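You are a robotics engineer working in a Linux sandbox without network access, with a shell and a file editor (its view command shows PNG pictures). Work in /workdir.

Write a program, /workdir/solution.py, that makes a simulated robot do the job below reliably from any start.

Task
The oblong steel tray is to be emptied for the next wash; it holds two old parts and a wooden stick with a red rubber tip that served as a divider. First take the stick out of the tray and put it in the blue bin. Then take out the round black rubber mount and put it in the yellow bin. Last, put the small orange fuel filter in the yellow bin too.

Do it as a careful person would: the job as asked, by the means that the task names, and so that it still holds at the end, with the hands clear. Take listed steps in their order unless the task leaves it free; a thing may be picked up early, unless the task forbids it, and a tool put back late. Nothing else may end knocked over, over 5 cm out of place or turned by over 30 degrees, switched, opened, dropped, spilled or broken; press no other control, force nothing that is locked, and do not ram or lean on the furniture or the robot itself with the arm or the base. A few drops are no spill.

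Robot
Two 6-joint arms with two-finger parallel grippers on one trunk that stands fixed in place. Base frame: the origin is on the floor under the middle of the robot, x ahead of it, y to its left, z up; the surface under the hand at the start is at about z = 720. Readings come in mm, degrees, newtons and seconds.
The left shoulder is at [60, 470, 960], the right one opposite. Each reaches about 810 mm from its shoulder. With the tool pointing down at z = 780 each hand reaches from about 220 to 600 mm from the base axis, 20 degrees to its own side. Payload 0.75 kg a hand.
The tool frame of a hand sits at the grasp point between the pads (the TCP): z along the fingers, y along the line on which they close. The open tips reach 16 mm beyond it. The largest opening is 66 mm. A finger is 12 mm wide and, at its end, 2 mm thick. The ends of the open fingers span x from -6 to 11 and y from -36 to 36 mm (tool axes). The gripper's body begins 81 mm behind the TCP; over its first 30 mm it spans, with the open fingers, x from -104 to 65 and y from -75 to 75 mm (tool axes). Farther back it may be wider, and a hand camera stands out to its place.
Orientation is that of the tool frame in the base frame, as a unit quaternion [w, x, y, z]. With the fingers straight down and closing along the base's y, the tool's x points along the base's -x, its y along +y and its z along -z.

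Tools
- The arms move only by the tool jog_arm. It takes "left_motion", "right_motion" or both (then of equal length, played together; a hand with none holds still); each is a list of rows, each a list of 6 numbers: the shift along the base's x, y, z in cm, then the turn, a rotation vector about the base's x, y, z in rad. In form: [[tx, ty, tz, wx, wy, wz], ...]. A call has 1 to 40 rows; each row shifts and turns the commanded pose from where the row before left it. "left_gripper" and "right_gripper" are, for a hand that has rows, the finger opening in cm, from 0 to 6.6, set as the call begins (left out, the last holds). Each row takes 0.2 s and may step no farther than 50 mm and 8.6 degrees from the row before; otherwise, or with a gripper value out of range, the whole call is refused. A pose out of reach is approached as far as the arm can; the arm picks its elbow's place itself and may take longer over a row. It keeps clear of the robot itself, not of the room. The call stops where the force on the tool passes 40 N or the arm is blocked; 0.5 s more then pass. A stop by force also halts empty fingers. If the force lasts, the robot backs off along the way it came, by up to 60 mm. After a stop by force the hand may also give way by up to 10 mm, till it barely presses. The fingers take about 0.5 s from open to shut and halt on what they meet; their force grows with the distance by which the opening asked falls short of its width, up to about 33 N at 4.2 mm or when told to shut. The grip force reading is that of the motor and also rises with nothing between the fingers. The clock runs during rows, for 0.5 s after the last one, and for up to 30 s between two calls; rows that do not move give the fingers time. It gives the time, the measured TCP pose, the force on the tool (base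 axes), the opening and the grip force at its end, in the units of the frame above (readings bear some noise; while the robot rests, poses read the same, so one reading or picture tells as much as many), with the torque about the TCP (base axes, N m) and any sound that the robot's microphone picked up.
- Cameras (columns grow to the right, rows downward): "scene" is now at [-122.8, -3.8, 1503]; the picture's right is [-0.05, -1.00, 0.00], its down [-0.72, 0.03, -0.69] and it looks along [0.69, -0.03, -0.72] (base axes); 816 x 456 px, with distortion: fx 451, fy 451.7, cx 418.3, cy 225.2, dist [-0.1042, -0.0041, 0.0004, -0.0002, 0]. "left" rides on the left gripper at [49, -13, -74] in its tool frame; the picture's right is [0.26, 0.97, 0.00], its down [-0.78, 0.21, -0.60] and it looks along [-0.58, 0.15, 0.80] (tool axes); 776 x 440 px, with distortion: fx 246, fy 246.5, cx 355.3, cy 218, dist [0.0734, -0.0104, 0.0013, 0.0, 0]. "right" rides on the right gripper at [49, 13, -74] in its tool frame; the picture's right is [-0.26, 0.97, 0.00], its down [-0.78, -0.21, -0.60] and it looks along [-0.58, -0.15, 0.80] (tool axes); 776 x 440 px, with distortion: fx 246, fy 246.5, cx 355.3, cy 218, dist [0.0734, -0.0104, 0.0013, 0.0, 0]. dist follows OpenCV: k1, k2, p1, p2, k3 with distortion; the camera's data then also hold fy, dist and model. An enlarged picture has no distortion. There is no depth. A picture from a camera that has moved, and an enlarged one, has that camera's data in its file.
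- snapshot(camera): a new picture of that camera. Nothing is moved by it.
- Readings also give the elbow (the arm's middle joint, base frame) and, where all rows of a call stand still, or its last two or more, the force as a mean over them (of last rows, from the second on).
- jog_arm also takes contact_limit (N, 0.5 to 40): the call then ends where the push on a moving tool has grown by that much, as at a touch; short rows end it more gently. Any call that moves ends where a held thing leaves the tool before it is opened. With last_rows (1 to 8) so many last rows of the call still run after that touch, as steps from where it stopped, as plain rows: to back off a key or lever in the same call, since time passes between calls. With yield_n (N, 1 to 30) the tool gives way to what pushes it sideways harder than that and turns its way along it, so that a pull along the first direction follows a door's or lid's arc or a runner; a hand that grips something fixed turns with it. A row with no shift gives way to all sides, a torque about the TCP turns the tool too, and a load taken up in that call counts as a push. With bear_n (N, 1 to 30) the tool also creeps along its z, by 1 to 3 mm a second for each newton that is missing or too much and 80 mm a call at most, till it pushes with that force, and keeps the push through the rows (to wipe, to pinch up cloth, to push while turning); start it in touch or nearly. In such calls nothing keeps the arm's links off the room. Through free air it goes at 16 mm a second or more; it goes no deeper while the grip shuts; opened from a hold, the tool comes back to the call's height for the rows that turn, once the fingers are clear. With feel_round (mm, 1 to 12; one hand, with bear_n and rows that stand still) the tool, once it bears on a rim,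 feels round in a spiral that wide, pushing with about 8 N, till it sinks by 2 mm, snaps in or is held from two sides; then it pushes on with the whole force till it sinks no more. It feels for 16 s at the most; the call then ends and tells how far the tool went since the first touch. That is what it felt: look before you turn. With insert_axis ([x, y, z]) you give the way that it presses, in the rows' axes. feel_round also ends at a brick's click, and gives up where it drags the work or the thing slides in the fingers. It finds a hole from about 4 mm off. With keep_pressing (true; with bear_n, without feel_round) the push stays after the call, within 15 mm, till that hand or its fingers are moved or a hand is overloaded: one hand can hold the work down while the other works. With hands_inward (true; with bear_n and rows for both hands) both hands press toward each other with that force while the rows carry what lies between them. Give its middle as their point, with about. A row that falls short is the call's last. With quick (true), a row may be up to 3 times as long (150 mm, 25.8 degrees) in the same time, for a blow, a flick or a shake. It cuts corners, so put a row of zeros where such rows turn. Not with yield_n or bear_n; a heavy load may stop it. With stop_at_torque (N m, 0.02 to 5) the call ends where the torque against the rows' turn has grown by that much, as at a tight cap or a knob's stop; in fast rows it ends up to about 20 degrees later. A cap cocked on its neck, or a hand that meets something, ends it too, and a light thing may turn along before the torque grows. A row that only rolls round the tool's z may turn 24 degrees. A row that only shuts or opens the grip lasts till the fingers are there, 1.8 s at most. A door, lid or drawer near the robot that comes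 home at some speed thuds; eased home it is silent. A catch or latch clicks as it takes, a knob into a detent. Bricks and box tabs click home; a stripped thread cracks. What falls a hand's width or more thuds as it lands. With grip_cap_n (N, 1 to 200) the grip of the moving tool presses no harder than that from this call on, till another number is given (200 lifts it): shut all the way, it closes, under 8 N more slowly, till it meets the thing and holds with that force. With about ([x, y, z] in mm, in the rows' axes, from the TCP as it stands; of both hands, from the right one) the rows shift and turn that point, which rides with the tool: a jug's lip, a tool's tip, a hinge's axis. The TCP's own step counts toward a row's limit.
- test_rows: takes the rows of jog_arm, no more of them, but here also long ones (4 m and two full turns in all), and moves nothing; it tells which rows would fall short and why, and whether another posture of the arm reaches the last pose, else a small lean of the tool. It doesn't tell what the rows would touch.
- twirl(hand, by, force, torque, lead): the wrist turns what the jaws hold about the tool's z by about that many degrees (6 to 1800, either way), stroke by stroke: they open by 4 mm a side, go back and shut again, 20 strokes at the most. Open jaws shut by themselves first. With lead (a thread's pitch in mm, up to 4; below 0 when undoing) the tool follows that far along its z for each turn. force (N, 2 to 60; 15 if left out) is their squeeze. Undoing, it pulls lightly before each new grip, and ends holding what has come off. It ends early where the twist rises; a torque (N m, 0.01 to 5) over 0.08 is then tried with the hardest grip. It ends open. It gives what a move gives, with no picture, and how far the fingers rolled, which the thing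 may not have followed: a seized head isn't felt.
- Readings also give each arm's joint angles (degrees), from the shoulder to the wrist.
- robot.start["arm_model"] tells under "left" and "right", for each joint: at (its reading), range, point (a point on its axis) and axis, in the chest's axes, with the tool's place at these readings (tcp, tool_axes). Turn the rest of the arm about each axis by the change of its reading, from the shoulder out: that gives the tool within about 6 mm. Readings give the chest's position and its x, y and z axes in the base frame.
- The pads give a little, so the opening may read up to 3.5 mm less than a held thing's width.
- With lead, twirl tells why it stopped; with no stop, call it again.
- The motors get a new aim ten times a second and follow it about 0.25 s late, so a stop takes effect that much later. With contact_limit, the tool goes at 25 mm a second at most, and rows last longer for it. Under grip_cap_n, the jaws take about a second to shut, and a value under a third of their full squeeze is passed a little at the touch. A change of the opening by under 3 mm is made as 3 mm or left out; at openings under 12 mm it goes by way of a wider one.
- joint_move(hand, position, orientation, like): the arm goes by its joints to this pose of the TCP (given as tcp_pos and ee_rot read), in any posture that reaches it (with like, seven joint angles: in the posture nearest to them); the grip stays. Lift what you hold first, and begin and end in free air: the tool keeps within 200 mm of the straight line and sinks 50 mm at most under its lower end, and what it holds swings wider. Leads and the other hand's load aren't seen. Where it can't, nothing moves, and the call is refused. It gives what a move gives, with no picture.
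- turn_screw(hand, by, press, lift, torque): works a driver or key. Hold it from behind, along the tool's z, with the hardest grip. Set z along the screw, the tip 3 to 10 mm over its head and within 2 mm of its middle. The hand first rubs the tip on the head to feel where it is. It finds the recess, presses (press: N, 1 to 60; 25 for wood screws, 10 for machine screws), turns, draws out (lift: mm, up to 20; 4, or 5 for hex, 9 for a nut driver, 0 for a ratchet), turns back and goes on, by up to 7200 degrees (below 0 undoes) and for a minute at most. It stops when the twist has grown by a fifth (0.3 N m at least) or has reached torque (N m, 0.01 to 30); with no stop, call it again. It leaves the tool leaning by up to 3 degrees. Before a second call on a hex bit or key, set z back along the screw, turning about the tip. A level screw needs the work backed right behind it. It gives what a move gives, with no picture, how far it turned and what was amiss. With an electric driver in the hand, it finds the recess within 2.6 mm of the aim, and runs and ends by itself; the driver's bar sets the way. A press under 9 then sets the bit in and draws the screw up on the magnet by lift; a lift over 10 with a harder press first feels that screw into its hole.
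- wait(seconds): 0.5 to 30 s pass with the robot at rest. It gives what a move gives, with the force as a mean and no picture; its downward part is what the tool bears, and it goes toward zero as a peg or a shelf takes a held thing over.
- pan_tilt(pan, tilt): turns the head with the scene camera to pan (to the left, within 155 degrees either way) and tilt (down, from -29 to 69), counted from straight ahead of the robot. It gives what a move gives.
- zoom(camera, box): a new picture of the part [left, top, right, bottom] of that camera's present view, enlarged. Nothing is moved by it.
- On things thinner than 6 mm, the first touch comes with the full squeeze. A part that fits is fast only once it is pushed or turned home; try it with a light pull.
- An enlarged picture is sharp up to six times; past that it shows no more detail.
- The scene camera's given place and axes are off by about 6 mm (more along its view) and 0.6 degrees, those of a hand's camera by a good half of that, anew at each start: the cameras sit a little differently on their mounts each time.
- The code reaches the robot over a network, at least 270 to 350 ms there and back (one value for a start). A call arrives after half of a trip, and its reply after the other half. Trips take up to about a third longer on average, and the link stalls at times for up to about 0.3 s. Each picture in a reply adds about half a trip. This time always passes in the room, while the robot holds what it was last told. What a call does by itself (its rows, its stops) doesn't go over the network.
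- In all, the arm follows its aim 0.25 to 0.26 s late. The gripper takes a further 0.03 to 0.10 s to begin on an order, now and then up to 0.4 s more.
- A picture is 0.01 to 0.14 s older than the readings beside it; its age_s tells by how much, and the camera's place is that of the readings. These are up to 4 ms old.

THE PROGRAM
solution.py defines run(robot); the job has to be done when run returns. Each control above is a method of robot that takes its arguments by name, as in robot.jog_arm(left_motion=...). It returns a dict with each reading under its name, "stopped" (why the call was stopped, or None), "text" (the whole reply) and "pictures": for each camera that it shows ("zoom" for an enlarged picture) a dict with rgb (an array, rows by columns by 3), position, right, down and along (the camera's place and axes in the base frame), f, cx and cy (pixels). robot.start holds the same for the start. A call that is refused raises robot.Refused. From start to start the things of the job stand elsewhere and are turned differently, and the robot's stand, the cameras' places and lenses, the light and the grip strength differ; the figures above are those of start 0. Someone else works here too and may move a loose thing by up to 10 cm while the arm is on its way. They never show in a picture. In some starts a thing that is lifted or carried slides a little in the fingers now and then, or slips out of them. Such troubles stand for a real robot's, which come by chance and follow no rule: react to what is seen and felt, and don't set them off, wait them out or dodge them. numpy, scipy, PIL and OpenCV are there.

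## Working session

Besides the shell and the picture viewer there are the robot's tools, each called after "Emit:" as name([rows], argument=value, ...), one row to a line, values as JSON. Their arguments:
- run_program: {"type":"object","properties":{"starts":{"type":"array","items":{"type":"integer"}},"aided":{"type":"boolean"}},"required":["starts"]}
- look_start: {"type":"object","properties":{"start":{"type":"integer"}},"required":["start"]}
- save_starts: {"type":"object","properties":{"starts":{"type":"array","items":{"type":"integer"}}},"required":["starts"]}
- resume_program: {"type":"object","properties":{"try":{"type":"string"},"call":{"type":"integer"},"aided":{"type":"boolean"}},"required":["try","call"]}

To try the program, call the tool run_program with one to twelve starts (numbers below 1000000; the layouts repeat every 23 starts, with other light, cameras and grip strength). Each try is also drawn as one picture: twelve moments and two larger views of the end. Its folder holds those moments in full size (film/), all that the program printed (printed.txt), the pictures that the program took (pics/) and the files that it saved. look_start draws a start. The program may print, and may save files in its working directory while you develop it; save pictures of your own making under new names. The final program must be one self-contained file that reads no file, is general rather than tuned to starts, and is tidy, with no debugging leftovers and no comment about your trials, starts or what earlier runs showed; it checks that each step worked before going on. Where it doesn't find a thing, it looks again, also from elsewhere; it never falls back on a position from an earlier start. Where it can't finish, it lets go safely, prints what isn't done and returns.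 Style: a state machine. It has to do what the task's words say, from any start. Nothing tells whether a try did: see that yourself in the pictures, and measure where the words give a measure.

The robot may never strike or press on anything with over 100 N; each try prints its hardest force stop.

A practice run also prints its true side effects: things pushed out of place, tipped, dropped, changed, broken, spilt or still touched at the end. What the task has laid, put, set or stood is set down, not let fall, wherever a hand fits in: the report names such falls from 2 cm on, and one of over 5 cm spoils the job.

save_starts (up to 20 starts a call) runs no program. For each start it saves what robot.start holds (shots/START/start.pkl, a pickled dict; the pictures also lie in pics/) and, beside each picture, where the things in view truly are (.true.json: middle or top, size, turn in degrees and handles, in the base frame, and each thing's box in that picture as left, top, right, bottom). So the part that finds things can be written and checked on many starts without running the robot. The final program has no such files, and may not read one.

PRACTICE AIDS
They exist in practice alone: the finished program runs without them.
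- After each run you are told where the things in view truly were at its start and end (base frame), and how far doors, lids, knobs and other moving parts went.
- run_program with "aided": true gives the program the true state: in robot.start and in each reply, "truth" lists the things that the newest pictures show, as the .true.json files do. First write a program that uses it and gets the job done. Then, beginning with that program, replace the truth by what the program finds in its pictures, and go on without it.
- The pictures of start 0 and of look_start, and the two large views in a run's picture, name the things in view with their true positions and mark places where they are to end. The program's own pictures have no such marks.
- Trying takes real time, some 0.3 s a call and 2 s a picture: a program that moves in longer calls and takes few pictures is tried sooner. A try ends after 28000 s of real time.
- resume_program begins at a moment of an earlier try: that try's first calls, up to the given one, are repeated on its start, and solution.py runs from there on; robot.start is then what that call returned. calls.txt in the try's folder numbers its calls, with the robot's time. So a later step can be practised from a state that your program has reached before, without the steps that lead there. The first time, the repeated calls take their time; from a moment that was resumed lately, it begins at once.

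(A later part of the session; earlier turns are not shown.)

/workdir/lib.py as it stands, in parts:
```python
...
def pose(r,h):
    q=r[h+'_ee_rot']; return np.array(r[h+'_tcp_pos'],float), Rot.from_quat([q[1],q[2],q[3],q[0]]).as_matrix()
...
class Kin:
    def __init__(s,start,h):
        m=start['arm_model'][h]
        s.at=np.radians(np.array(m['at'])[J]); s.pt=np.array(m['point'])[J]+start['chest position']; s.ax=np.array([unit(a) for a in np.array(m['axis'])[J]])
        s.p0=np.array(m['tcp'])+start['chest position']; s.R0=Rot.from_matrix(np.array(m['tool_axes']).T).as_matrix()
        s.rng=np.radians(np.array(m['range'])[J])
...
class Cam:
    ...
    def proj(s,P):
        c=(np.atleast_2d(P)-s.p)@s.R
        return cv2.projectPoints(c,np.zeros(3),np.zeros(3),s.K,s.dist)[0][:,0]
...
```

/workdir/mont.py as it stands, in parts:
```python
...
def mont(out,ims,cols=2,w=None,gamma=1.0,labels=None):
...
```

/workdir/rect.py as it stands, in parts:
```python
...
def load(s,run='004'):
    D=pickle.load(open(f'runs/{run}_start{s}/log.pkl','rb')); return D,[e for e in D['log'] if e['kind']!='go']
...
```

```bash
cd /workdir && cat mont.py vlog.py rect.py && cat shots/0/pics/000_scene.true.json 2>/dev/null | head -100; ls shots/0 shots/0/pics runs
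```

```text
import sys,cv2,numpy as np
def mont(out,ims,cols=2,w=None,gamma=1.0,labels=None):
    ims=[cv2.imread(i) if isinstance(i,str) else i for i in ims]
    if w: ims=[cv2.resize(i,(w,int(i.shape[0]*w/i.shape[1])),interpolation=cv2.INTER_AREA) for i in ims]
    H=max(i.shape[0] for i in ims);W=max(i.shape[1] for i in ims)
    rows=(len(ims)+cols-1)//cols
    m=np.zeros((rows*H,cols*W,3),np.uint8)
    for k,i in enumerate(ims):
        if gamma!=1: i=(255*(i/255.)**gamma).astype(np.uint8)
        i=np.ascontiguousarray(i)
        if labels: cv2.putText(i,labels[k],(4,14),0,0.45,(0,255,255),1)
        m[k//cols*H:k//cols*H+i.shape[0],k%cols*W:k%cols*W+i.shape[1]]=i
    cv2.imwrite(out,m)
if __name__=='__main__':
    import argparse,os
    a=argparse.ArgumentParser();a.add_argument('f',nargs='+');a.add_argument('-c',type=int,default=2);a.add_argument('-w',type=int);a.add_argument('-g',type=float,default=1);a.add_argument('-o',default='v/m.png')
    a=a.parse_args(); mont(a.o,a.f,a.c,a.w,a.g,[f.split('/')[-3][-9:]+' '+os.path.basename(f)[:-4] if f.count('/')>1 else f for f in a.f])
import sys,pickle
from mont import mont
L=pickle.load(open(sys.argv[1]+'/log.pkl','rb'))['log']
E=[e for e in L if e['kind']!='go']
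sel=[int(a) for a in sys.argv[2:]] or range(len(E))
mont('v/m.png',[E[i]['pic']['rgb'][...,::-1] for i in sel],3,w=640,labels=[f"{i} {E[i]['tag']}" for i in sel])
for i in sel: print(i,E[i]['tag'],[t['centre'] for t in E[i]['truth'] if 'mount' in t['name']])
from lib import *
from mont import mont
def load(s,run='004'):
    D=pickle.load(open(f'runs/{run}_start{s}/log.pkl','rb')); return D,[e for e in D['log'] if e['kind']!='go']
def rect(c,o,U,V,ur,vr,k=3,g=.6,st=20):
    us=np.arange(*ur,1/k);vs=np.arange(*vr,1/k)[::-1]
    A,B=np.meshgrid(us,vs);P=o+A.reshape(-1,1)*U+B.reshape(-1,1)*V
    uv=c.proj(P).reshape(*A.shape,2).astype(np.float32)
    im=cv2.remap(c.rgb[...,::-1],uv[...,0],uv[...,1],cv2.INTER_CUBIC); im=(255*(im/255.)**g).astype(np.uint8)
    for u in range(ur[0]//st*st+st,ur[1],st):
        x=int((u-ur[0])*k); im[::4,x]=(0,255,0); cv2.putText(im,str(u),(x-12,im.shape[0]-4),0,.35,(255,255,255))
    for v in range(vr[0]//st*st+st,vr[1],st):
        y=im.shape[0]-1-int((v-vr[0])*k); im[y,::4]=(0,255,0); cv2.putText(im,str(v),(0,y+4),0,.35,(255,255,255))
    return im
if __name__=='__main__':
    out=[]
    for s,i,side in((0,3,-1),(1,4,1),(0,4,-1),(7,3,-1)):
        D,E=load(s); bins=sorted([t for t in D['start']['truth'] if 'bin' in t['name']],key=lambda t:t['centre'][1]); b=bins[i-3]
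        R=rv([0,0,np.radians(b['yaw'])]); o=np.array(b['centre'][:2]+[720.]); c=Cam(E[i]['pic'])
        side=np.sign((c.p-o)@R[:,0])
        out.append(rect(c,o+R[:,0]*75*side,R[:,1],np.array([0,0,1.]),(-150,150),(-25,150)))
    mont('v/m.png',out,2)
{"time_s": 0.0, "things": [{"name": "lapping stick", "centre": [467.0, 84.0, 733.0], "size": [21.0, 21.0, 180.0], "yaw": -90.0, "tilt": 91, "foot_top_z": [717.0, 748.0], "box": [358, 245, 369, 315]}, {"name": "parts bin", "centre": [318.0, -219.0, 782.0], "size": [150.0, 235.0, 125.0], "yaw": -1.0, "tilt": 0, "foot_top_z": [720.0, 845.0], "handles": [[317.0, -333.0, 785.0]], "box": [457, 261, 605, 370]}, {"name": "rubber engine mount", "centre": [471.0, 21.0, 744.0], "size": [56.0, 53.0, 40.0], "yaw": -90.0, "tilt": 0, "foot_top_z": [724.0, 764.0], "box": [380, 256, 407, 286]}, {"name": "parts bin", "centre": [471.0, 406.0, 782.0], "size": [150.0, 235.0, 125.0], "yaw": -18.0, "tilt": 0, "foot_top_z": [720.0, 845.0], "handles": [[435.0, 297.0, 785.0]], "box": [131, 211, 279, 323]}, {"name": "orange fuel filter", "centre": [387.0, 29.0, 733.0], "size": [19.0, 18.0, 32.0], "yaw": -90.0, "tilt": 90, "foot_top_z": [724.0, 742.0], "box": [387, 299, 396, 315]}, {"name": "steel wash tray", "centre": [420.0, 60.0, 741.0], "size": [188.0, 300.0, 42.0], "yaw": -90.0, "tilt": 0, "foot_top_z": [720.0, 762.0], "box": [319, 228, 429, 359]}, {"name": "T-handle scraper", "centre": [782.0, 99.0, 914.0], "size": [206.0, 100.0, 12.0], "yaw": 177.0, "tilt": 1, "foot_top_z": [906.0, 922.0], "box": [329, 100, 375, 150]}, {"name": "cylinder head", "centre": [800.0, 233.0, 960.0], "size": [178.0, 215.0, 100.0], "yaw": -90.0, "tilt": 0, "foot_top_z": [910.0, 1010.0], "box": [246, 69, 333, 142]}]}runs:
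002_start0
003_start0
004_start0
004_start1
004_start2
004_start3
004_start7
004_start8
005_start0
005_start1
005_start10
005_start11
005_start2
005_start3
005_start4
005_start5
005_start6
005_start7
005_start8
005_start9
006_start0
006_start1

shots/0:
pics
start.pkl

shots/0/pics:
000_left.json
000_left.png
000_left.true.json
000_right.json
000_right.png
000_right.true.json
000_scene.json
000_scene.png
000_scene.true.json
```

```bash
cd /workdir && python3 - <<'E'
import pickle
from rect import *
for s in range(12):
    d=pickle.load(open(f'shots/{s}/start.pkl','rb'))
    import json
    T={}
    for c in('scene','left','right'):
        for t in json.load(open(f'shots/{s}/pics/000_{c}.true.json'))['things']:
            n=t['name'].split()[-1]
            if n=='bin': n='yellow' if t['centre'][1]>100 else 'blue'
            T[n]=t
    print(s,{k:(T[k]['centre'][:2],T[k]['yaw']) for k in('tray','blue','yellow') if k in T},[ (k,T[k]['centre']) for k in T if k not in('tray','blue','yellow','stick','mount','filter')])
D,E=load(1)
print([(i,e['c'],e['kind'],e['tag']) for i,e in enumerate(E)])
mont('v/m.png',[e['pic']['rgb'][...,::-1] for e in E[:12]],3,w=640,labels=[f"{i} {e['tag']}" for i,e in enumerate(E)])
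E
```

```text
0 {'tray': ([420.0, 60.0], -90.0), 'blue': ([318.0, -219.0], -1.0), 'yellow': ([471.0, 406.0], -18.0)} [('scraper', [782.0, 99.0, 914.0]), ('head', [800.0, 233.0, 960.0])]
1 {'tray': ([470.0, 110.0], -90.0), 'blue': ([371.0, -102.0], -77.0), 'yellow': ([548.0, 360.0], -175.0)} []
2 {'tray': ([470.0, 60.0], -90.0), 'blue': ([431.0, -178.0], 88.0), 'yellow': ([512.0, 348.0], 95.0)} [('scraper', [832.0, 99.0, 914.0])]
3 {'tray': ([420.0, 60.0], -90.0), 'blue': ([399.0, -193.0], -118.0), 'yellow': ([457.0, 411.0], 122.0)} []
4 {'tray': ([420.0, 60.0], -90.0), 'blue': ([386.0, -285.0], -147.0), 'yellow': ([338.0, 312.0], 173.0)} [('scraper', [782.0, 99.0, 914.0]), ('head', [800.0, 233.0, 960.0]), ('pick', [785.0, 73.0, 913.0]), ('pin', [677.0, 155.0, 721.0]), ('rag', [767.0, -104.0, 901.0])]
5 {'tray': ([470.0, 60.0], -90.0), 'blue': ([416.0, -207.0], 178.0), 'yellow': ([530.0, 280.0], 81.0)} []
6 {'tray': ([420.0, 60.0], -90.0), 'blue': ([321.0, -268.0], -164.0), 'yellow': ([515.0, 322.0], 131.0)} [('scraper', [782.0, 99.0, 914.0]), ('head', [800.0, 233.0, 960.0]), ('rag', [767.0, -104.0, 901.0])]
7 {'tray': ([470.0, 60.0], -90.0), 'blue': ([509.0, -255.0], 132.0), 'yellow': ([358.0, 277.0], 109.0)} []
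8 {'tray': ([420.0, 10.0], -90.0), 'blue': ([396.0, -235.0], -105.0), 'yellow': ([433.0, 290.0], 70.0)} []
9 {'tray': ([470.0, 110.0], -90.0), 'blue': ([476.0, -246.0], 2.0), 'yellow': ([443.0, 330.0], 85.0)} []
10 {'tray': ([420.0, 60.0], -90.0), 'blue': ([351.0, -266.0], -157.0), 'yellow': ([425.0, 409.0], -63.0)} [('scraper', [782.0, 99.0, 914.0]), ('head', [800.0, 233.0, 960.0])]
11 {'tray': ([420.0, 60.0], -90.0), 'blue': ([474.0, -204.0], -69.0), 'yellow': ([367.0, 312.0], -103.0)} [('scraper', [782.0, 99.0, 914.0]), ('rag', [767.0, -104.0, 901.0])]
[(0, 'scene', 'snap', 'all'), (1, 'scene', 'zoom', 'tray'), (2, 'scene', 'zoom', 'things'), (3, 'scene', 'zoom', 'blue'), (4, 'scene', 'zoom', 'yellow'), (5, 'left', 'snap', 'yellow'), (6, 'left', 'snap', 'yellow'), (7, 'left', 'snap', 'stick'), (8, 'left', 'snap', 'stick'), (9, 'left', 'snap', 'stick'), (10, 'left', 'snap', 'stick'), (11, 'left', 'snap', 'mount'), (12, 'left', 'snap', 'mount'), (13, 'left', 'snap', 'mount'), (14, 'right', 'snap', 'blue'), (15, 'right', 'snap', 'blue'), (16, 'right', 'snap', 'tray'), (17, 'right', 'snap', 'tray'), (18, 'right', 'snap', 'tray')]
```

View /workdir/v/m.png

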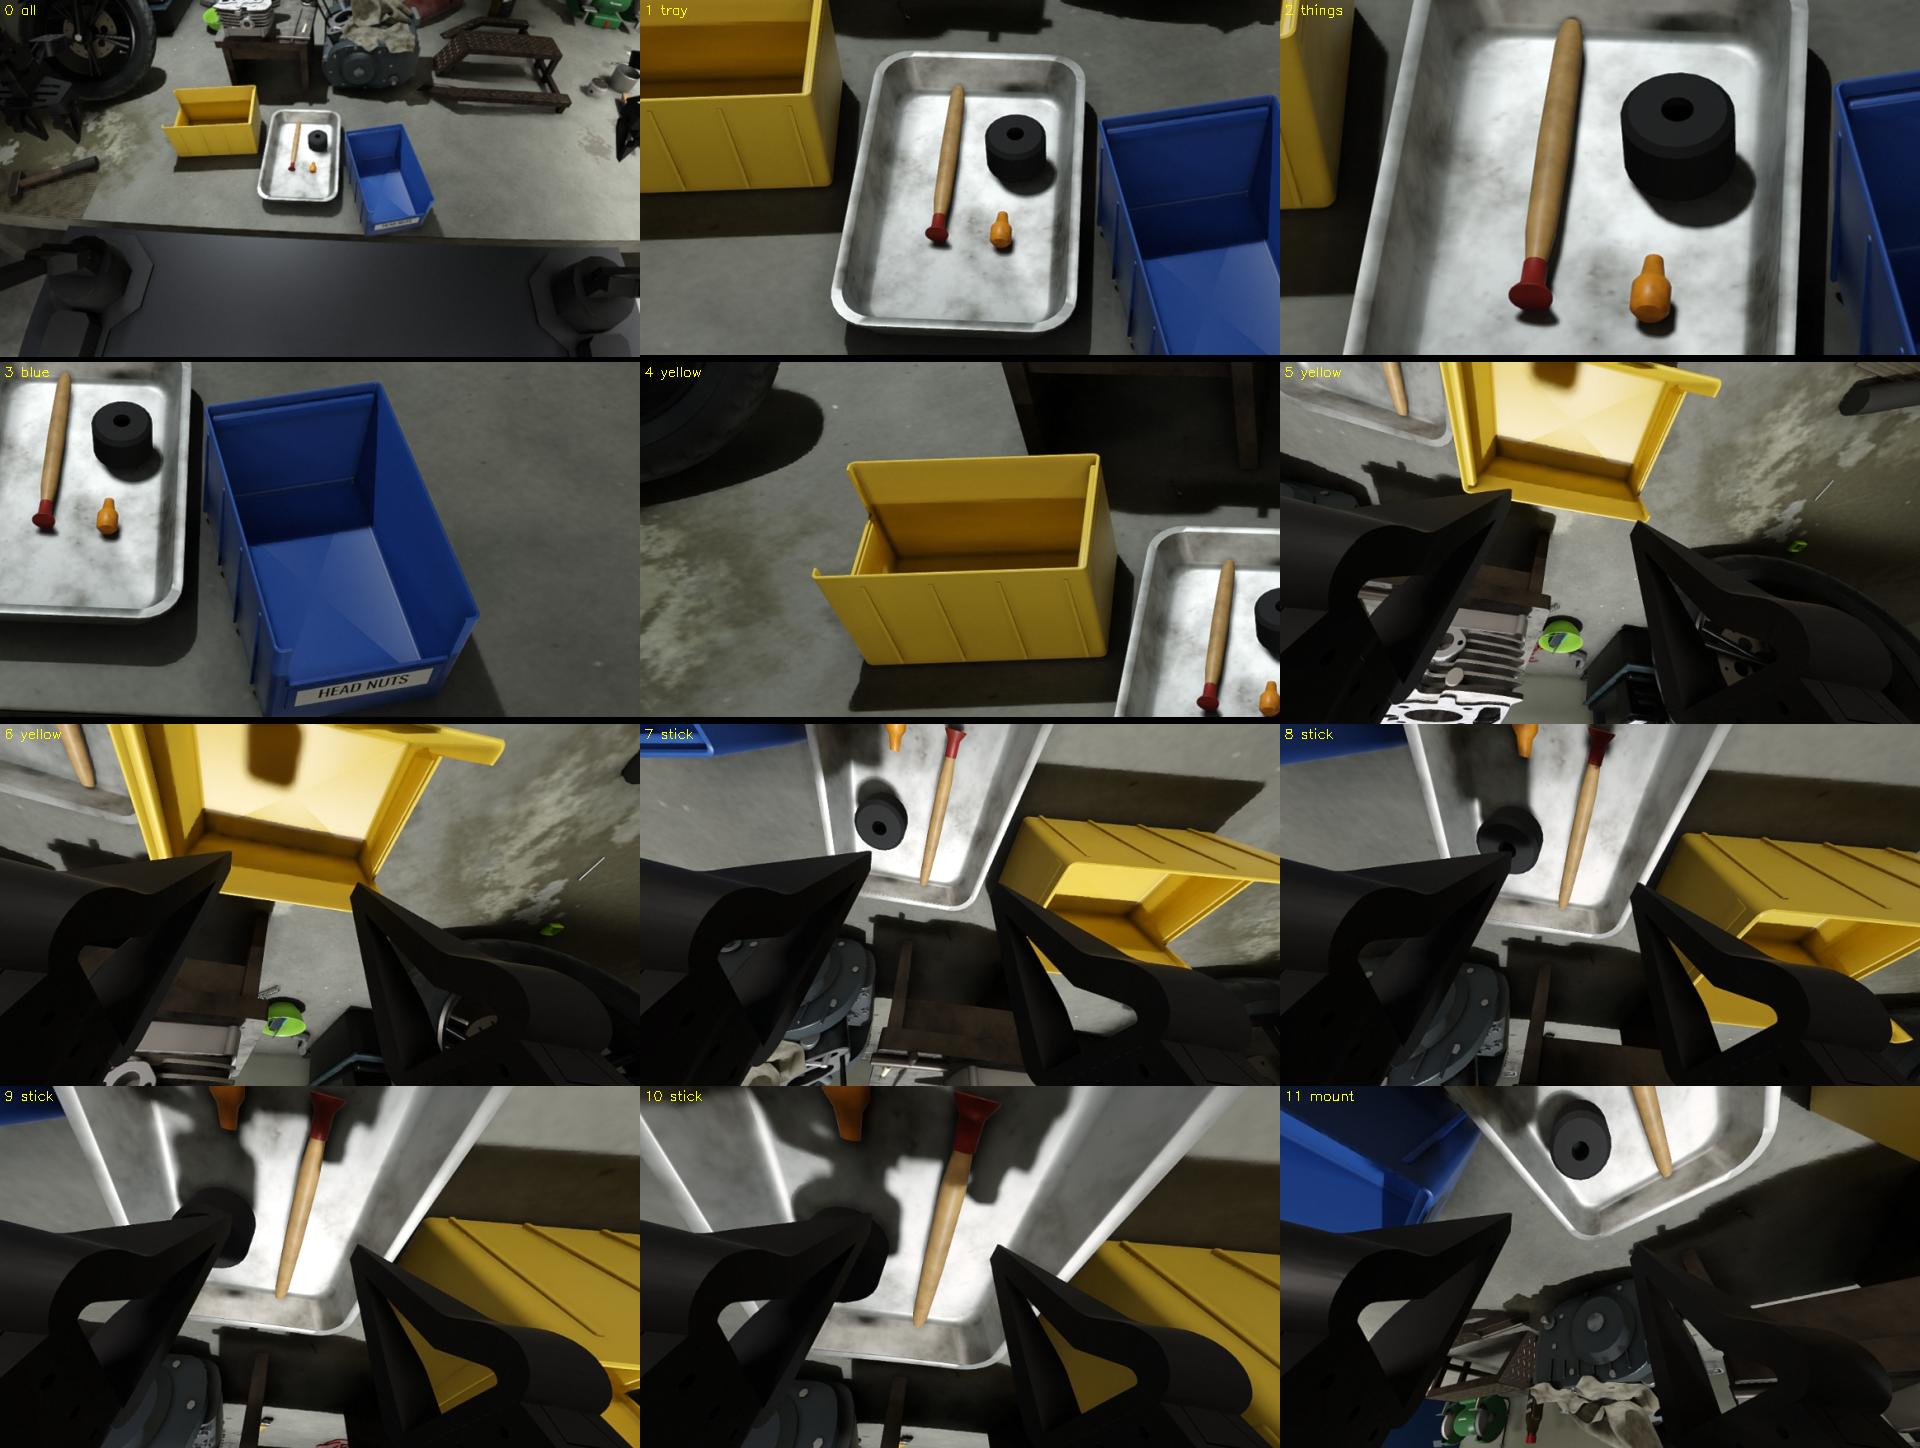

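```bash
cd /workdir && python3 - <<'E'
from rect import *
out=[]
np.set_printoptions(precision=1,suppress=True,linewidth=200)
for s in (0,1,2,3,4,5):
    D,E=load(s,'005')
    H=[e for e in E if e['c']=='left']
    if s==0: print([(e['tag'],e['r']['left_opening'],e['r']['left_tcp_pos']) for e in H])
    ims=[e['pic']['rgb'] for e in H if abs(e['r']['left_opening']-H[0]['r']['left_opening'])<1]+[D['start']['pictures']['left']['rgb']]*int(H[0]['r']['left_opening']>65)
    e=H[0]; c=Cam(e['pic']); p,R=pose(e['r'],'left'); w=e['r']['left_opening']/2
    im=np.max(ims,0)[...,::-1]; im=(255*(im/255.)**.6).astype(np.uint8); k=2
    im=cv2.resize(im,None,fx=k,fy=k)
    for sg in(1,-1):
        for a,b in(((-6,w,16),(6,w,16)),((-6,w,16),(-25,w,-53)),((6,w+2,16),(25,w+25,-53)),((6,w,16),(25,w,-53))):
            P=np.linspace(a,b,24)*[1,sg,1]
            for u in c.proj(P@R.T+p): cv2.circle(im,tuple(np.round(u*k+.5).astype(int)),1,(0,0,255),-1)
    out.append(im[220:760,300:1300]); print(s,(c.p-p)@R,c.K[0,0],c.K[:2,2],c.rgb.shape,len(ims))
mont('v/m.png',out,2,w=900)
E
```

```text
[('', 50.0, [426.0, 89.9, 795.5]), ('', 50.0, [423.8, 91.8, 765.3]), ('', 0.0, [421.5, 93.9, 765.0]), ('', 0.0, [422.9, 90.8, 912.0]), ('', 0.0, [425.3, 90.9, 792.5])]
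0 [ 48.7 -13.2 -73.6] 246.0 [355.3 218. ] (440, 776, 3) 2
1 [ 48.9 -13.1 -73.9] 246.0 [355.3 218. ] (440, 776, 3) 2
2 [ 49.  -13.1 -73.4] 246.0 [355.3 218. ] (440, 776, 3) 2
3 [ 48.8 -12.5 -73.6] 246.0 [355.3 218. ] (440, 776, 3) 2
4 [ 48.6 -12.9 -73.8] 246.0 [355.3 218. ] (440, 776, 3) 2
5 [ 48.9 -12.9 -73.7] 246.0 [355.3 218. ] (440, 776, 3) 2
```

View /workdir/v/m.png

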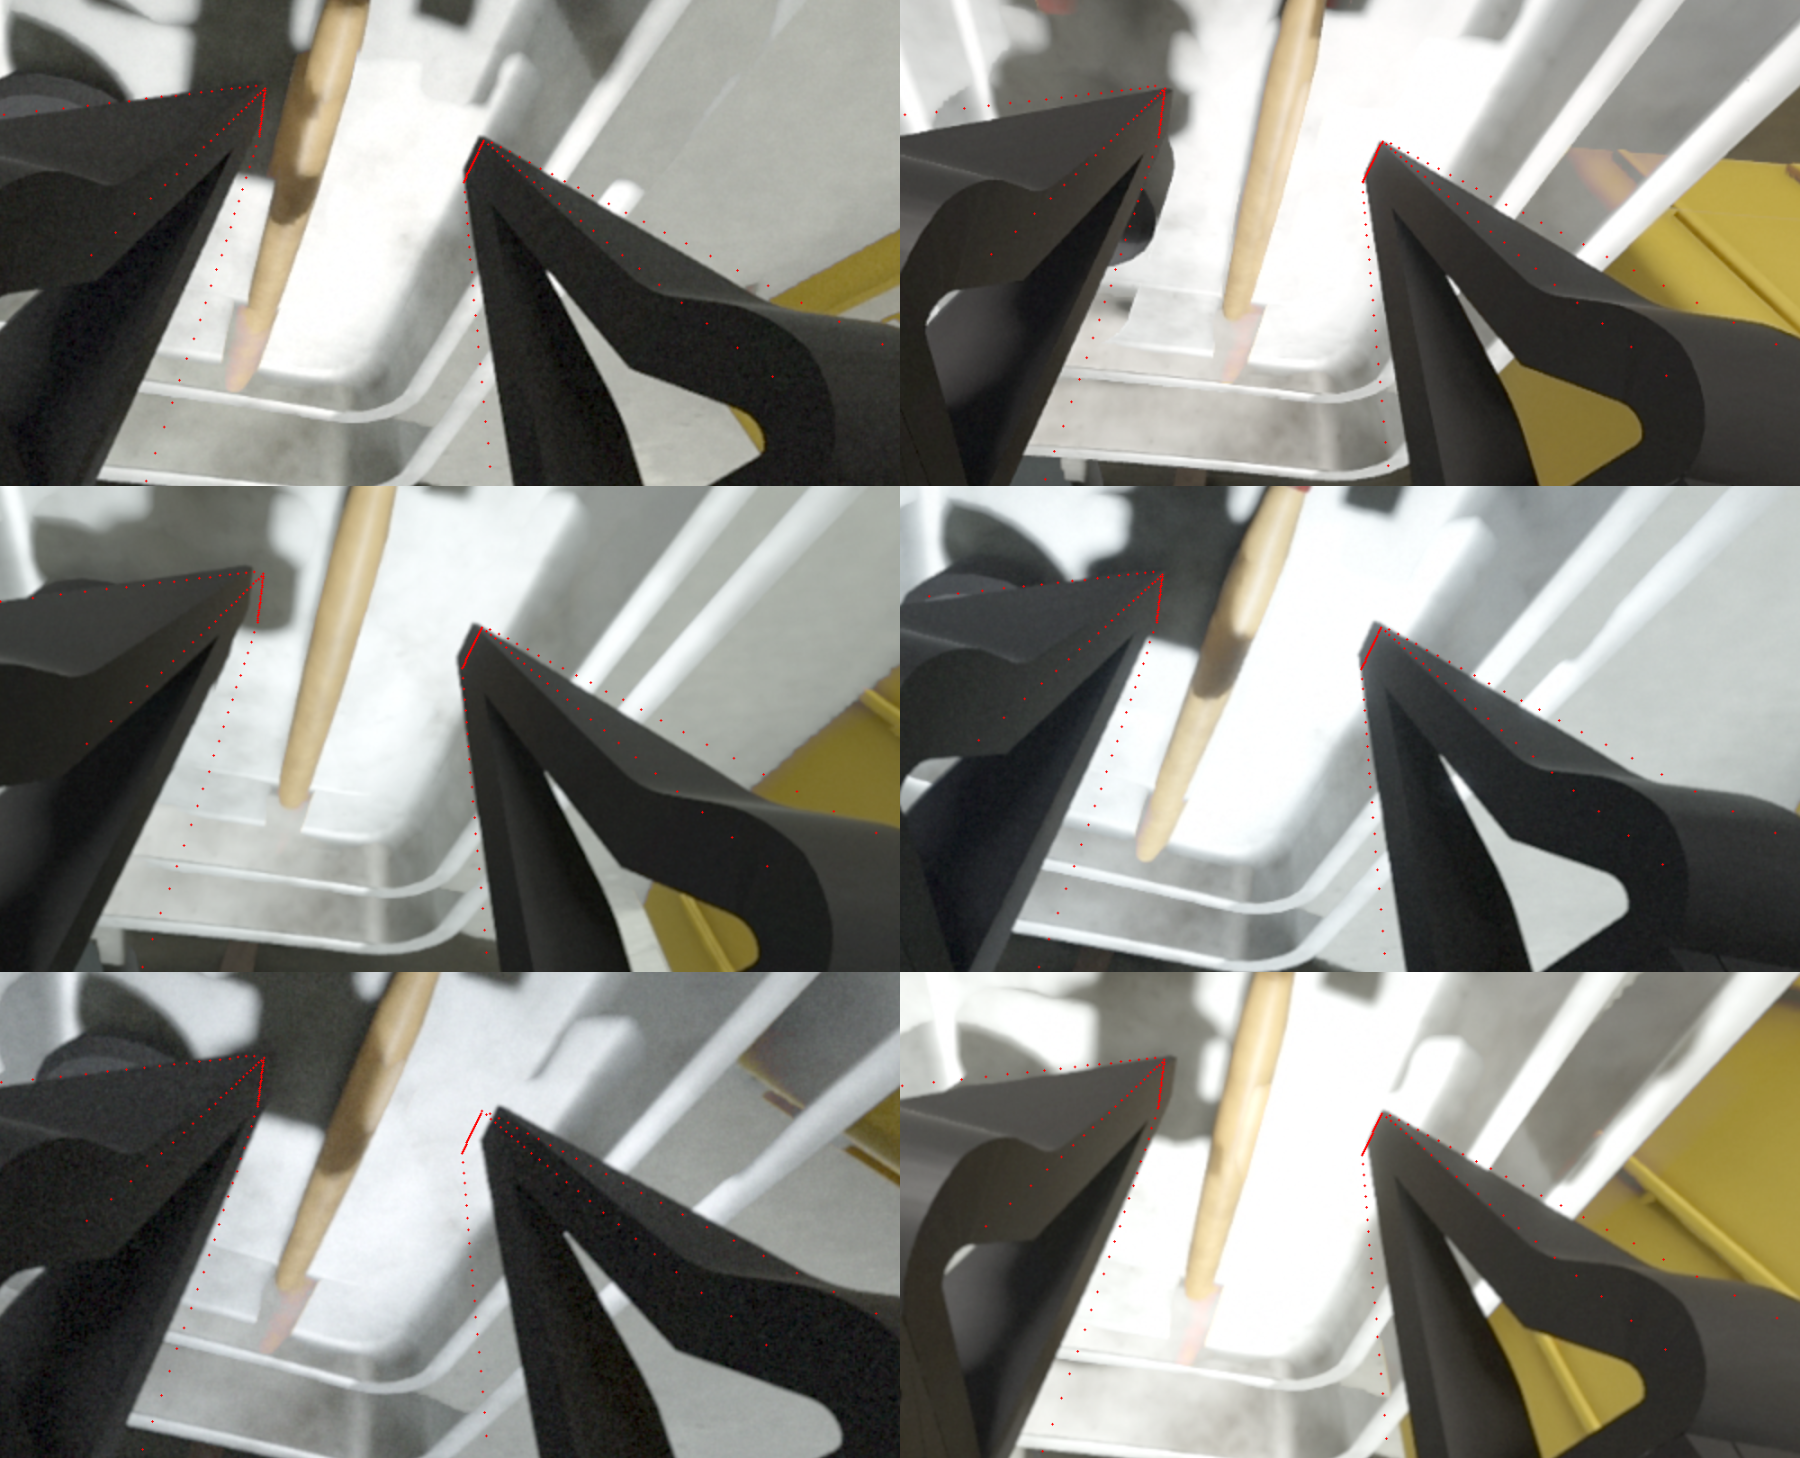

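```bash
mkdir -p /workdir/src && cd /workdir && cat > src/a_head.py <<'E'
"""Empty the wash tray: the stick into the blue bin, then the mount and the filter into the yellow one.

The scene camera maps the tray, the bins and the things. The arm readings are off by
millimetres and degrees, so each hand finds its true pose in that map with its own camera.
Lengths are in mm and angles in radians, in the base frame unless said otherwise.
"""
import cv2
import numpy as np
from scipy.spatial.transform import Rotation

TABLE = 720.0
FLOOR = 724.0                     # inside the tray or a bin
BENCH = np.array([[200.0, -620.0], [720.0, 700.0]])
UP = np.array([0.0, 0.0, 1.0])
DEGREE = np.pi / 180

rng = np.random.default_rng(0)


# ---------------------------------------------------------------- geometry

def unit(v):
    return v / (np.linalg.norm(v, axis=-1, keepdims=True) + 1e-9)


def dot(a, b):
    return (a * b).sum(-1)


def turn(vector):
    return Rotation.from_rotvec(vector).as_matrix()


def turn_vector(matrix):
    return Rotation.from_matrix(matrix).as_rotvec()


def turn_z(angle):
    return turn(np.multiply.outer(angle, UP))


def wrap(angle):
    return (angle + np.pi) % (2 * np.pi) - np.pi


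def carried(points, origin, axes):
    """Points given in one frame, or in a batch of frames, as points of the base frame."""
    return points @ np.swapaxes(axes, -1, -2) + origin[..., None, :]


def at_height(xy, z):
    return np.concatenate([xy, np.broadcast_to(z, xy.shape[:-1])[..., None]], -1)


def lattice(*ranges):
    return np.stack(np.meshgrid(*ranges, indexing="ij"), -1).reshape(-1, len(ranges)).astype(float)


def maximise(score, seeds, spread, rounds=24, size=300, keep=30):
    """Evolve a batch of guesses; returns the best one and its score."""
    guesses, marks = seeds, np.concatenate([score(part) for part in np.array_split(seeds, len(seeds) // 1000 + 1)])
    for k in range(rounds):
        order = np.argsort(-marks)[:keep]
        a, b, c = guesses[order][rng.integers(len(order), size=(3, size))]
        noise = rng.normal(size=a.shape) * spread * 0.03 ** (k / rounds) * rng.random((size, 1))
        fresh = a + noise + (b - c) * rng.uniform(-0.8, 0.9, (size, 1)).clip(0)
        guesses, marks = np.vstack([guesses[order], fresh]), np.r_[marks[order], score(fresh)]
    return guesses[marks.argmax()], marks.max()


E
cat > src/b_see.py <<'E'
# ---------------------------------------------------------------- pictures

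def ramp(value, zero, one):
    return np.clip((value - zero) / (one - zero), 0, 1)


def colour_cast(rgb):
    """The tint that a camera gives to grey surfaces."""
    pixels = cv2.blur(rgb, (5, 5))[::4, ::4].reshape(-1, 3).astype(np.float32)
    top, low = pixels.max(1), pixels.min(1)
    grey = pixels[(top - low < 0.25 * top) & (top > 60) & (top < 240)]
    return np.median(grey / grey.mean(1, keepdims=True), 0) if len(grey) > 100 else np.ones(3, np.float32)


class View:
    """A picture as layers that are high where a colour is, and the camera that took it."""

    def __init__(self, picture, cast):
        self.eye = np.array(picture["position"], float)
        self.axes = turn(turn_vector(np.array([picture["right"], picture["down"], picture["along"]]).T))
        self.lens = np.array([[picture["f"], 0, picture["cx"]],
                              [0, picture.get("fy", picture["f"]), picture["cy"]], [0, 0, 1.0]])
        self.dist = np.array(picture.get("dist", np.zeros(5)), float)
        self.rgb = picture["rgb"]
        rgb = cv2.GaussianBlur(self.rgb.astype(np.float32), (0, 0), 1.0) / cast
        hue, _, value = cv2.split(cv2.cvtColor(rgb, cv2.COLOR_RGB2HSV))
        purity = (value - rgb.min(2)) / (value + 6)
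        hue = np.where(hue > 300, hue - 360, hue)
        light = np.log(rgb.mean(2) + 6)
        self.layers = {
            "light": light,
            "dark": -light,
            "black": ramp(value, 110, 70) * ramp(purity, 0.65, 0.45),
            "blue": ramp(abs(hue - 224), 26, 18) * ramp(purity, 0.25, 0.45),
            "yellow": ramp(abs(hue - 47), 20, 13) * ramp(purity, 0.35, 0.55),
            "wood": ramp(abs(hue - 20), 36, 26) * ramp(purity, 0.1, 0.3),
            "red": ramp(abs(hue), 22, 12) * ramp(purity, 0.25, 0.45),
            "orange": ramp(hue, 12, 20) * ramp(hue, 50, 36) * ramp(purity, 0.4, 0.65),
        }

    def project(self, points):
        """Pixels of points; NaN for those that the lens cannot take in."""
        x, y, z = np.moveaxis(((points - self.eye) @ self.axes).astype(np.float32), -1, 0)
        z = np.where((z > 5) & (x * x + y * y < 4.5 * z * z), z, np.nan)
        x, y = x / z, y / z
        k1, k2, p1, p2 = self.dist[:4].astype(np.float32)
        r2 = x * x + y * y
        swell = 1 + r2 * (k1 + k2 * r2) + 2 * (p1 * y + p2 * x)
        (fx, _, cx), (_, fy, cy) = self.lens[:2].astype(np.float32)
        return np.stack([fx * (x * swell + p2 * r2) + cx, fy * (y * swell + p1 * r2) + cy], -1)

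    def sample(self, layer, points):
        """The layer where a batch of point sets shows; NaN where they are out of sight."""
        pixels = np.nan_to_num(self.project(points), nan=-9.0)
        return cv2.remap(self.layers[layer], pixels, None, cv2.INTER_LINEAR, borderValue=np.nan)

    def contrast(self, layer, points, normals, reaches, full=1.0):
        """Up to 1 where the layer falls by `full` across an outline, probed at these distances in turn."""
        step = np.resize(reaches, points.shape[-2])[:, None] * normals
        return np.clip((self.sample(layer, points - step) - self.sample(layer, points + step)) / full, -0.5, 1)

    def scatter(self, layer, height, region, count):
        """Level poses (x, y, angle) in a region, drawn from where the layer is high."""
        spots = rng.uniform(*region, (100, 600, 2))
        weights = np.nan_to_num(self.sample(layer, at_height(spots, height))).ravel().astype(float) + 1e-6
        picks = rng.choice(weights.size, count, p=weights / weights.sum())
        return np.c_[spots.reshape(-1, 2)[picks], rng.uniform(-np.pi, np.pi, count)]

    def hide(self, points, margin):
        """Blank out the hull of these points, widened by some pixels."""
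        pixels = self.project(points)
        pixels = pixels[np.isfinite(pixels[:, 0])]
        if len(pixels) > 2:
            hull = cv2.convexHull(pixels).astype(np.int32)
            mask = cv2.fillConvexPoly(np.zeros(self.rgb.shape[:2], np.uint8), hull, 1)
            cv2.polylines(mask, [hull], True, 1, 2 * margin)
            for layer in self.layers.values():
                layer[mask > 0] = np.nan

    def move(self, old, new):
        """Carry the camera along from one pose of what bears it to another."""
        change = new[1] @ old[1].T
        self.eye, self.axes = new[0] + change @ (self.eye - old[0]), change @ self.axes


def seen_mean(values, least=1):
    """Mean of what was seen; fewer than `least` seen values are made up with zeros."""
    return np.nansum(values, -1) / np.maximum(np.isfinite(values).sum(-1), least)


# ---------------------------------------------------------------- what stands on the bench

class Vessel:
    """The tray or a bin. Its pose is (x, y, angle), with its own y axis along its length."""

    pose = None

    def frame(self, poses=None):
        poses = self.pose if poses is None else poses
        return at_height(poses[..., :2], TABLE), turn_z(poses[..., 2])

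    def local(self, points):
        origin, axes = self.frame()
        return (points - origin) @ axes

    def holds(self, point):
        return bool((abs(self.local(point)[:2]) < self.HALF).all())

    def find(self, view):
        """Look for it all over the bench; keeps the pose and tells whether it was found."""
        def score(poses):
            frame = self.frame(poses)
            points, normals = self.outline(frame, view.eye)
            drawn = np.isfinite(points[..., 0]).sum(-1)
            inside = view.sample(self.layer, carried(self.INSIDE, *frame))
            return np.nansum(self.match(view, points, normals), -1) / drawn + 0.3 * seen_mean(inside, 10)

        seeds = view.scatter(self.layer, TABLE + self.HEIGHT / 2, BENCH, 5000)
        if self.pose is not None:
            seeds[0] = self.pose
        pose, mark = maximise(score, seeds, [20, 20, 0.3])
        seeds = pose + rng.normal(size=(400, 3)) * [3, 3, 0.03] + np.outer(np.arange(400) % 2, UP * np.pi)
        pose, self.mark = maximise(score, seeds, [3, 3, 0.03], rounds=10)
        if self.mark > self.FOUND:
            self.pose = pose
        return self.mark > self.FOUND


class Tray(Vessel):
    name, layer = "tray", "steel"
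    HALF, HEIGHT, CORNER, FOUND = np.array([97.0, 153.0]), 42.0, 34.0, 0.7
    INSIDE = lattice(np.linspace(-55, 55, 4), np.linspace(-100, 100, 6), [20])

    def outline(self, frame, eye):
        """The middle line of the rim."""
        angles = np.linspace(0, 2 * np.pi, 150, endpoint=False)
        around = np.c_[np.cos(angles), np.sin(angles)] * self.HALF * 1.15
        core = np.clip(around, self.CORNER - self.HALF, self.HALF - self.CORNER)
        normals = unit(around - core)
        points = at_height(core + normals * (self.CORNER - 4), self.HEIGHT - 1)
        return carried(points, *frame), at_height(normals, 0) @ np.swapaxes(frame[1], -1, -2)

    def match(self, view, points, normals):
        """The rim is a band that is lighter than what lies on either side of it."""
        step = np.resize([5.5, 7.0, 10.0], points.shape[-2])[:, None] * normals
        band = view.sample("light", points)
        outer, inner = (band - view.sample("light", points + side * step) for side in (1, -1))
        return 2 * np.clip(outer, -0.1, 0.3) + 2 * np.clip(inner, -0.1, 0.2)

    def walls(self, local):
        """Height of its walls at these points of its own frame; 0 where there is none."""
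        gap = np.linalg.norm(np.maximum(abs(local[..., :2]) - (self.HALF - self.CORNER), 0), axis=-1) - self.CORNER
        return np.where((gap < 0) & (gap > -22), TABLE + self.HEIGHT * ramp(gap, -23, -9), 0)


class Bin(Vessel):
    """An open box whose front wall, toward its own -y, is cut down."""

    HALF, HEIGHT, LIP, FOUND = np.array([75.0, 117.5]), 125.0, 70.0, 0.7
    INSIDE = lattice([-45, 0, 45], np.linspace(-70, 90, 4), [25, 95])

    def __init__(self, colour):
        self.name, self.layer = colour + " bin", colour
        edges = []
        for along in range(3):
            for a, b in lattice([-1, 1], [-1, 1]):
                for t in np.linspace(-0.88, 0.88, (8, 12, 6)[along]):
                    edges.append([np.roll(v, along) for v in ([t, a, b], [0, a, 0], [0, 0, b])])
        corners, *self.faces = np.array(edges).transpose(1, 0, 2)
        rise = (corners[:, 2] + 1) / 2
        front = (corners[:, 1] == -1) & (corners[:, 2] == 1)
        self.edges = at_height(corners[:, :2] * (self.HALF - 3 * (1 - rise[:, None])),
                               np.where(front, self.LIP, rise * self.HEIGHT))

    def outline(self, frame, eye):
        """Points on the edges that bound it as seen from the eye; NaN on the other edges."""
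        points = carried(self.edges, *frame)
        a, b = (face @ np.swapaxes(frame[1], -1, -2) for face in self.faces)
        toward_a, toward_b = dot(a, eye - points)[..., None], dot(b, eye - points)[..., None]
        normals = unit(a * abs(toward_b) + b * abs(toward_a))
        return np.where(toward_a * toward_b < 0, points, np.nan), normals

    def match(self, view, points, normals):
        return view.contrast(self.layer, points, normals, [2, 4, 9, 3, 18])

    def walls(self, local):
        x, y = abs(local[..., 0]), local[..., 1]
        within = (x < self.HALF[0]) & (abs(y) < self.HALF[1])
        full = (x > self.HALF[0] - 7) | (y > self.HALF[1] - 12)
        return within * np.where(full, TABLE + self.HEIGHT, (y < 7 - self.HALF[1]) * (TABLE + self.LIP))


class Thing:
    """A turned body: `profile` lists its radius along its axis. It lies, or stands on an end."""

    def __init__(self, name, target, profile, grips, layer, body, full=1.0, tip=None, bore=None):
        self.name, self.target, self.grips = name, target, grips
        self.layer, self.body, self.full, self.tip, self.bore = layer, body, full, tip, bore
        self.stations, self.radii = np.array(profile, float).T
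        self.length, self.radius = np.ptp(self.stations), self.radii.max()
        self.centre = self.axis = None

    def radius_at(self, station):
        return np.interp(station, self.stations, self.radii)

    @property
    def standing(self):
        return abs(self.axis[2]) > 0.7

    def resting(self, poses, standing):
        """Centres and axes for level poses (x, y, angle)."""
        if standing:
            return at_height(poses[..., :2], FLOOR + self.length / 2), np.broadcast_to(UP, poses.shape)
        return at_height(poses[..., :2], FLOOR + self.radius - 1), turn_z(poses[..., 2])[..., 0]

    def surface(self, centre, axis):
        """Points all over it."""
        side = unit(np.cross(axis, [0.3, 0.5, 0.8]))
        stations = np.linspace(*self.stations[[0, -1]], int(self.length / 6) + 1)
        station, angle, depth = lattice(stations, np.arange(8) * np.pi / 4, [1] if self.radius < 15 else [0.5, 1]).T
        radius = self.radius_at(station) * depth
        local = np.c_[station, radius * np.cos(angle), radius * np.sin(angle)]
        return carried(local, centre, np.stack([axis, side, np.cross(axis, side)], -1))

    def outline(self, centres, axes, eye):
        """Points that bound it as seen from the eye, and the normals there, for a batch of poses."""
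        centres, axes = centres[:, None], axes[:, None]
        toward = unit(eye - centres)
        side = unit(np.cross(axes, toward))
        count = 32 if self.radius > 15 else 12
        angles = (np.arange(count)[:, None] + 0.5) * 2 * np.pi / count
        around = np.cos(angles) * side + np.sin(angles) * np.cross(toward, side)
        along = dot(around, axes)[..., None]
        ring = (along * self.stations + np.sqrt(1.0001 - along ** 2) * self.radii).argmax(-1)[..., None]
        points = [centres + self.stations[ring] * axes + self.radii[ring] * unit(around - along * axes)]
        normals = [around]
        stations = np.linspace(self.stations[0] + 4, self.stations[-1] - 4, 5 + int(self.length / 16))[:, None]
        for sign in (1, -1):
            points.append(centres + stations * axes + sign * self.radius_at(stations) * side)
            normals.append(np.broadcast_to(sign * side, points[-1].shape))
        if self.bore:
            radial = np.cos(angles[::2]) * side + np.sin(angles[::2]) * np.cross(axes, side)
            points.append(centres + np.sign(dot(axes, toward))[..., None] * axes * self.length / 2 + self.bore * radial)
            normals.append(radial)
        return np.concatenate(points, 1), np.concatenate(normals, 1)

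    def match(self, view, centres, axes):
        """Near 1 where its outline and its colours are both in the picture."""
        points, normals = self.outline(centres, axes, view.eye)
        edges = view.contrast(self.layer, points, normals, [1.2, 2.5, 5], self.full)
        inside = view.sample(self.body, centres[:, None] + 0.6 * (points - centres[:, None]))
        least = 0.5 * points.shape[1]
        mark = 0.7 * seen_mean(edges, least) + 0.3 * seen_mean(inside, least)
        if self.tip:
            stations = self.stations[0] + np.array([[3], [8], [13], [18], [28], [34]])
            tint = view.sample(self.tip, centres[:, None] + stations * axes[:, None])
            mark += 0.15 * (seen_mean(tint[:, :4]) - seen_mean(tint[:, 4:]))
        return mark

    def find(self, view, region):
        """Its best fit in a region, as (mark, centre, axis)."""
        fits = []
        for standing in ([False, True] if self.length < 2 * self.radius else [False]):
            def score(poses):
                astray = np.linalg.norm(poses[:, :2] - poses[:, :2].clip(*region), axis=1)
                return self.match(view, *self.resting(poses, standing)) - 0.01 * astray

            seeds = view.scatter(self.body, FLOOR + self.radius, region, 4000)
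            pose, mark = maximise(score, seeds, [8, 8, 15 / self.length])
            fits.append((mark, *self.resting(pose, standing)))
        return max(fits, key=lambda fit: fit[0])


def things_of_the_job(blue, yellow):
    return [
        Thing("stick", blue, grips=(-50, 50), layer="wood", body="wood", tip="red",
              profile=[(-90, 10.5), (-86, 10), (-82, 6.5), (-66, 6), (-10, 8), (40, 8), (86, 5), (90, 3)]),
        Thing("rubber mount", yellow, grips=(0, 0), layer="dark", body="black", full=0.3, bore=7.5,
              profile=[(-20, 23.7), (-16.5, 27.2), (16.5, 27.2), (20, 23.7)]),
        Thing("fuel filter", yellow, grips=(-7, -4), layer="orange", body="orange",
              profile=[(-16, 6), (-12, 9.5), (1, 9.5), (6, 5.5), (16, 4.5)]),
    ]


E
python3 - <<'E'
import re
p='/workdir/src/b_see.py'; s=open(p).read()
s=s.replace('''            "dark": -light,
''','''            "dark": -light,
            "steel": ramp(value, 110, 190) * ramp(purity, 0.25, 0.15),
''')
open(p,'w').write(s)
E
cat > build.sh <<'E'
#!/bin/sh
cd /workdir && cat src/*.py > main.py
E
chmod +x build.sh && ./build.sh
cat > t_scene.py <<'E'
import main as M, numpy as np, pickle, time, json, cv2,sys
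from mont import mont
np.set_printoptions(precision=1,suppress=True,linewidth=200)
def truth(T,W=None):
    W=dict(W or {})
    for t in T:
        n=t['name'].split()[-1]
        if n=='bin':n='yellow' if t['centre'][1]>100 else 'blue'
        W[n]=t
    return W
def dots(im,v,P,col=(0,0,255)):
    for u in v.project(P.reshape(-1,3)):
        if np.isfinite(u[0]) and abs(u).max()<3000: cv2.circle(im,tuple(np.round(u).astype(int)),1,col,-1)
if __name__=='__main__':
  out=[]
  for s in range(12):
    d=pickle.load(open(f'shots/{s}/start.pkl','rb')); W=truth(json.load(open(f'shots/{s}/pics/000_scene.true.json'))['things'])
    pic=d['pictures']['scene']; v=M.View(pic,M.colour_cast(pic['rgb'])); im=pic['rgb'][...,::-1].copy(); t=time.time(); line=''
    for k,b in(('tray',M.Tray()),('blue',M.Bin('blue')),('yellow',M.Bin('yellow'))):
        ok=b.find(v)
        if ok and k in W:
            dots(im,v,b.outline(b.frame(),v.eye)[0])
            line+=f" {k} {b.mark:.2f} {b.pose[:2]-W[k]['centre'][:2]} {np.degrees(M.wrap(b.pose[2]-np.radians(W[k]['yaw']))):.1f} |"
        else: line+=f' {k} {ok} {b.mark:.2f} |'
    print(s,line,'%.1fs'%(time.time()-t)); out.append(im)
  mont('v/m.png',out,3,w=640)
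E
python3 t_scene.py
```

```text
0  tray 0.76 [6.3 3. ] -179.3 | blue 1.08 [ 5.6 -1.2] 1.1 | yellow 1.07 [-5.7 -0.7] 0.7 | 0.7s
1  tray 0.92 [-13.4  -4.1] 0.5 | blue 1.04 [-10.2  -2.1] 0.6 | yellow 0.98 [-19.7 -11.7] 1.3 | 0.6s
2  tray 0.99 [-0.3  0.9] 0.3 | blue 1.07 [5.5 3.3] -0.5 | yellow 0.99 [-1.9 -7.4] 0.9 | 0.6s
3  tray 0.70 [-2.8 -1.2] -180.0 | blue 1.10 [-5.7 -2.9] -0.2 | yellow 0.93 [-11.6   1.6] 0.4 | 0.6s
4  tray 0.75 [ 8.6 -4.5] -0.3 | blue 1.20 [ 5.2 -7.3] 0.5 | yellow 0.98 [-0.9 -1.7] -0.8 | 0.7s
5  tray 0.93 [ -6.2 -12. ] 179.7 | blue 1.11 [ -2.9 -11.4] 0.3 | yellow 0.84 [ -7. -20.] 0.5 | 0.7s
6  tray 1.00 [-6.8  1.3] -179.9 | blue 0.98 [-4.9  7.4] 1.7 | yellow 1.01 [-14.3  -1.6] -0.6 | 0.6s
7  tray 0.70 [14.9 -0.1] 0.2 | blue 1.00 [11.1 -1.2] 1.1 | yellow 0.94 [5.4 1.6] -179.3 | 0.6s
8  tray 0.72 [-8.2  8.5] -0.0 | blue 1.15 [-11.    7.8] 1.2 | yellow 0.88 [-15.1   9.4] 0.2 | 0.6s
9  tray False 0.68 | blue 1.10 [16.9  3.4] 1.1 | yellow 1.01 [11.1 14.6] 1.4 | 0.6s
10  tray 0.87 [-12.7   4.5] -179.9 | blue 1.03 [-11.6   8.4] 0.6 | yellow 0.75 [25.6 22.7] -179.5 | 0.6s
11  tray 0.87 [-1.7 -7.3] 179.1 | blue 1.00 [-3.  -7.1] -3.7 | yellow 0.90 [ -0.7 -10.2] -1.0 | 0.6s
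```

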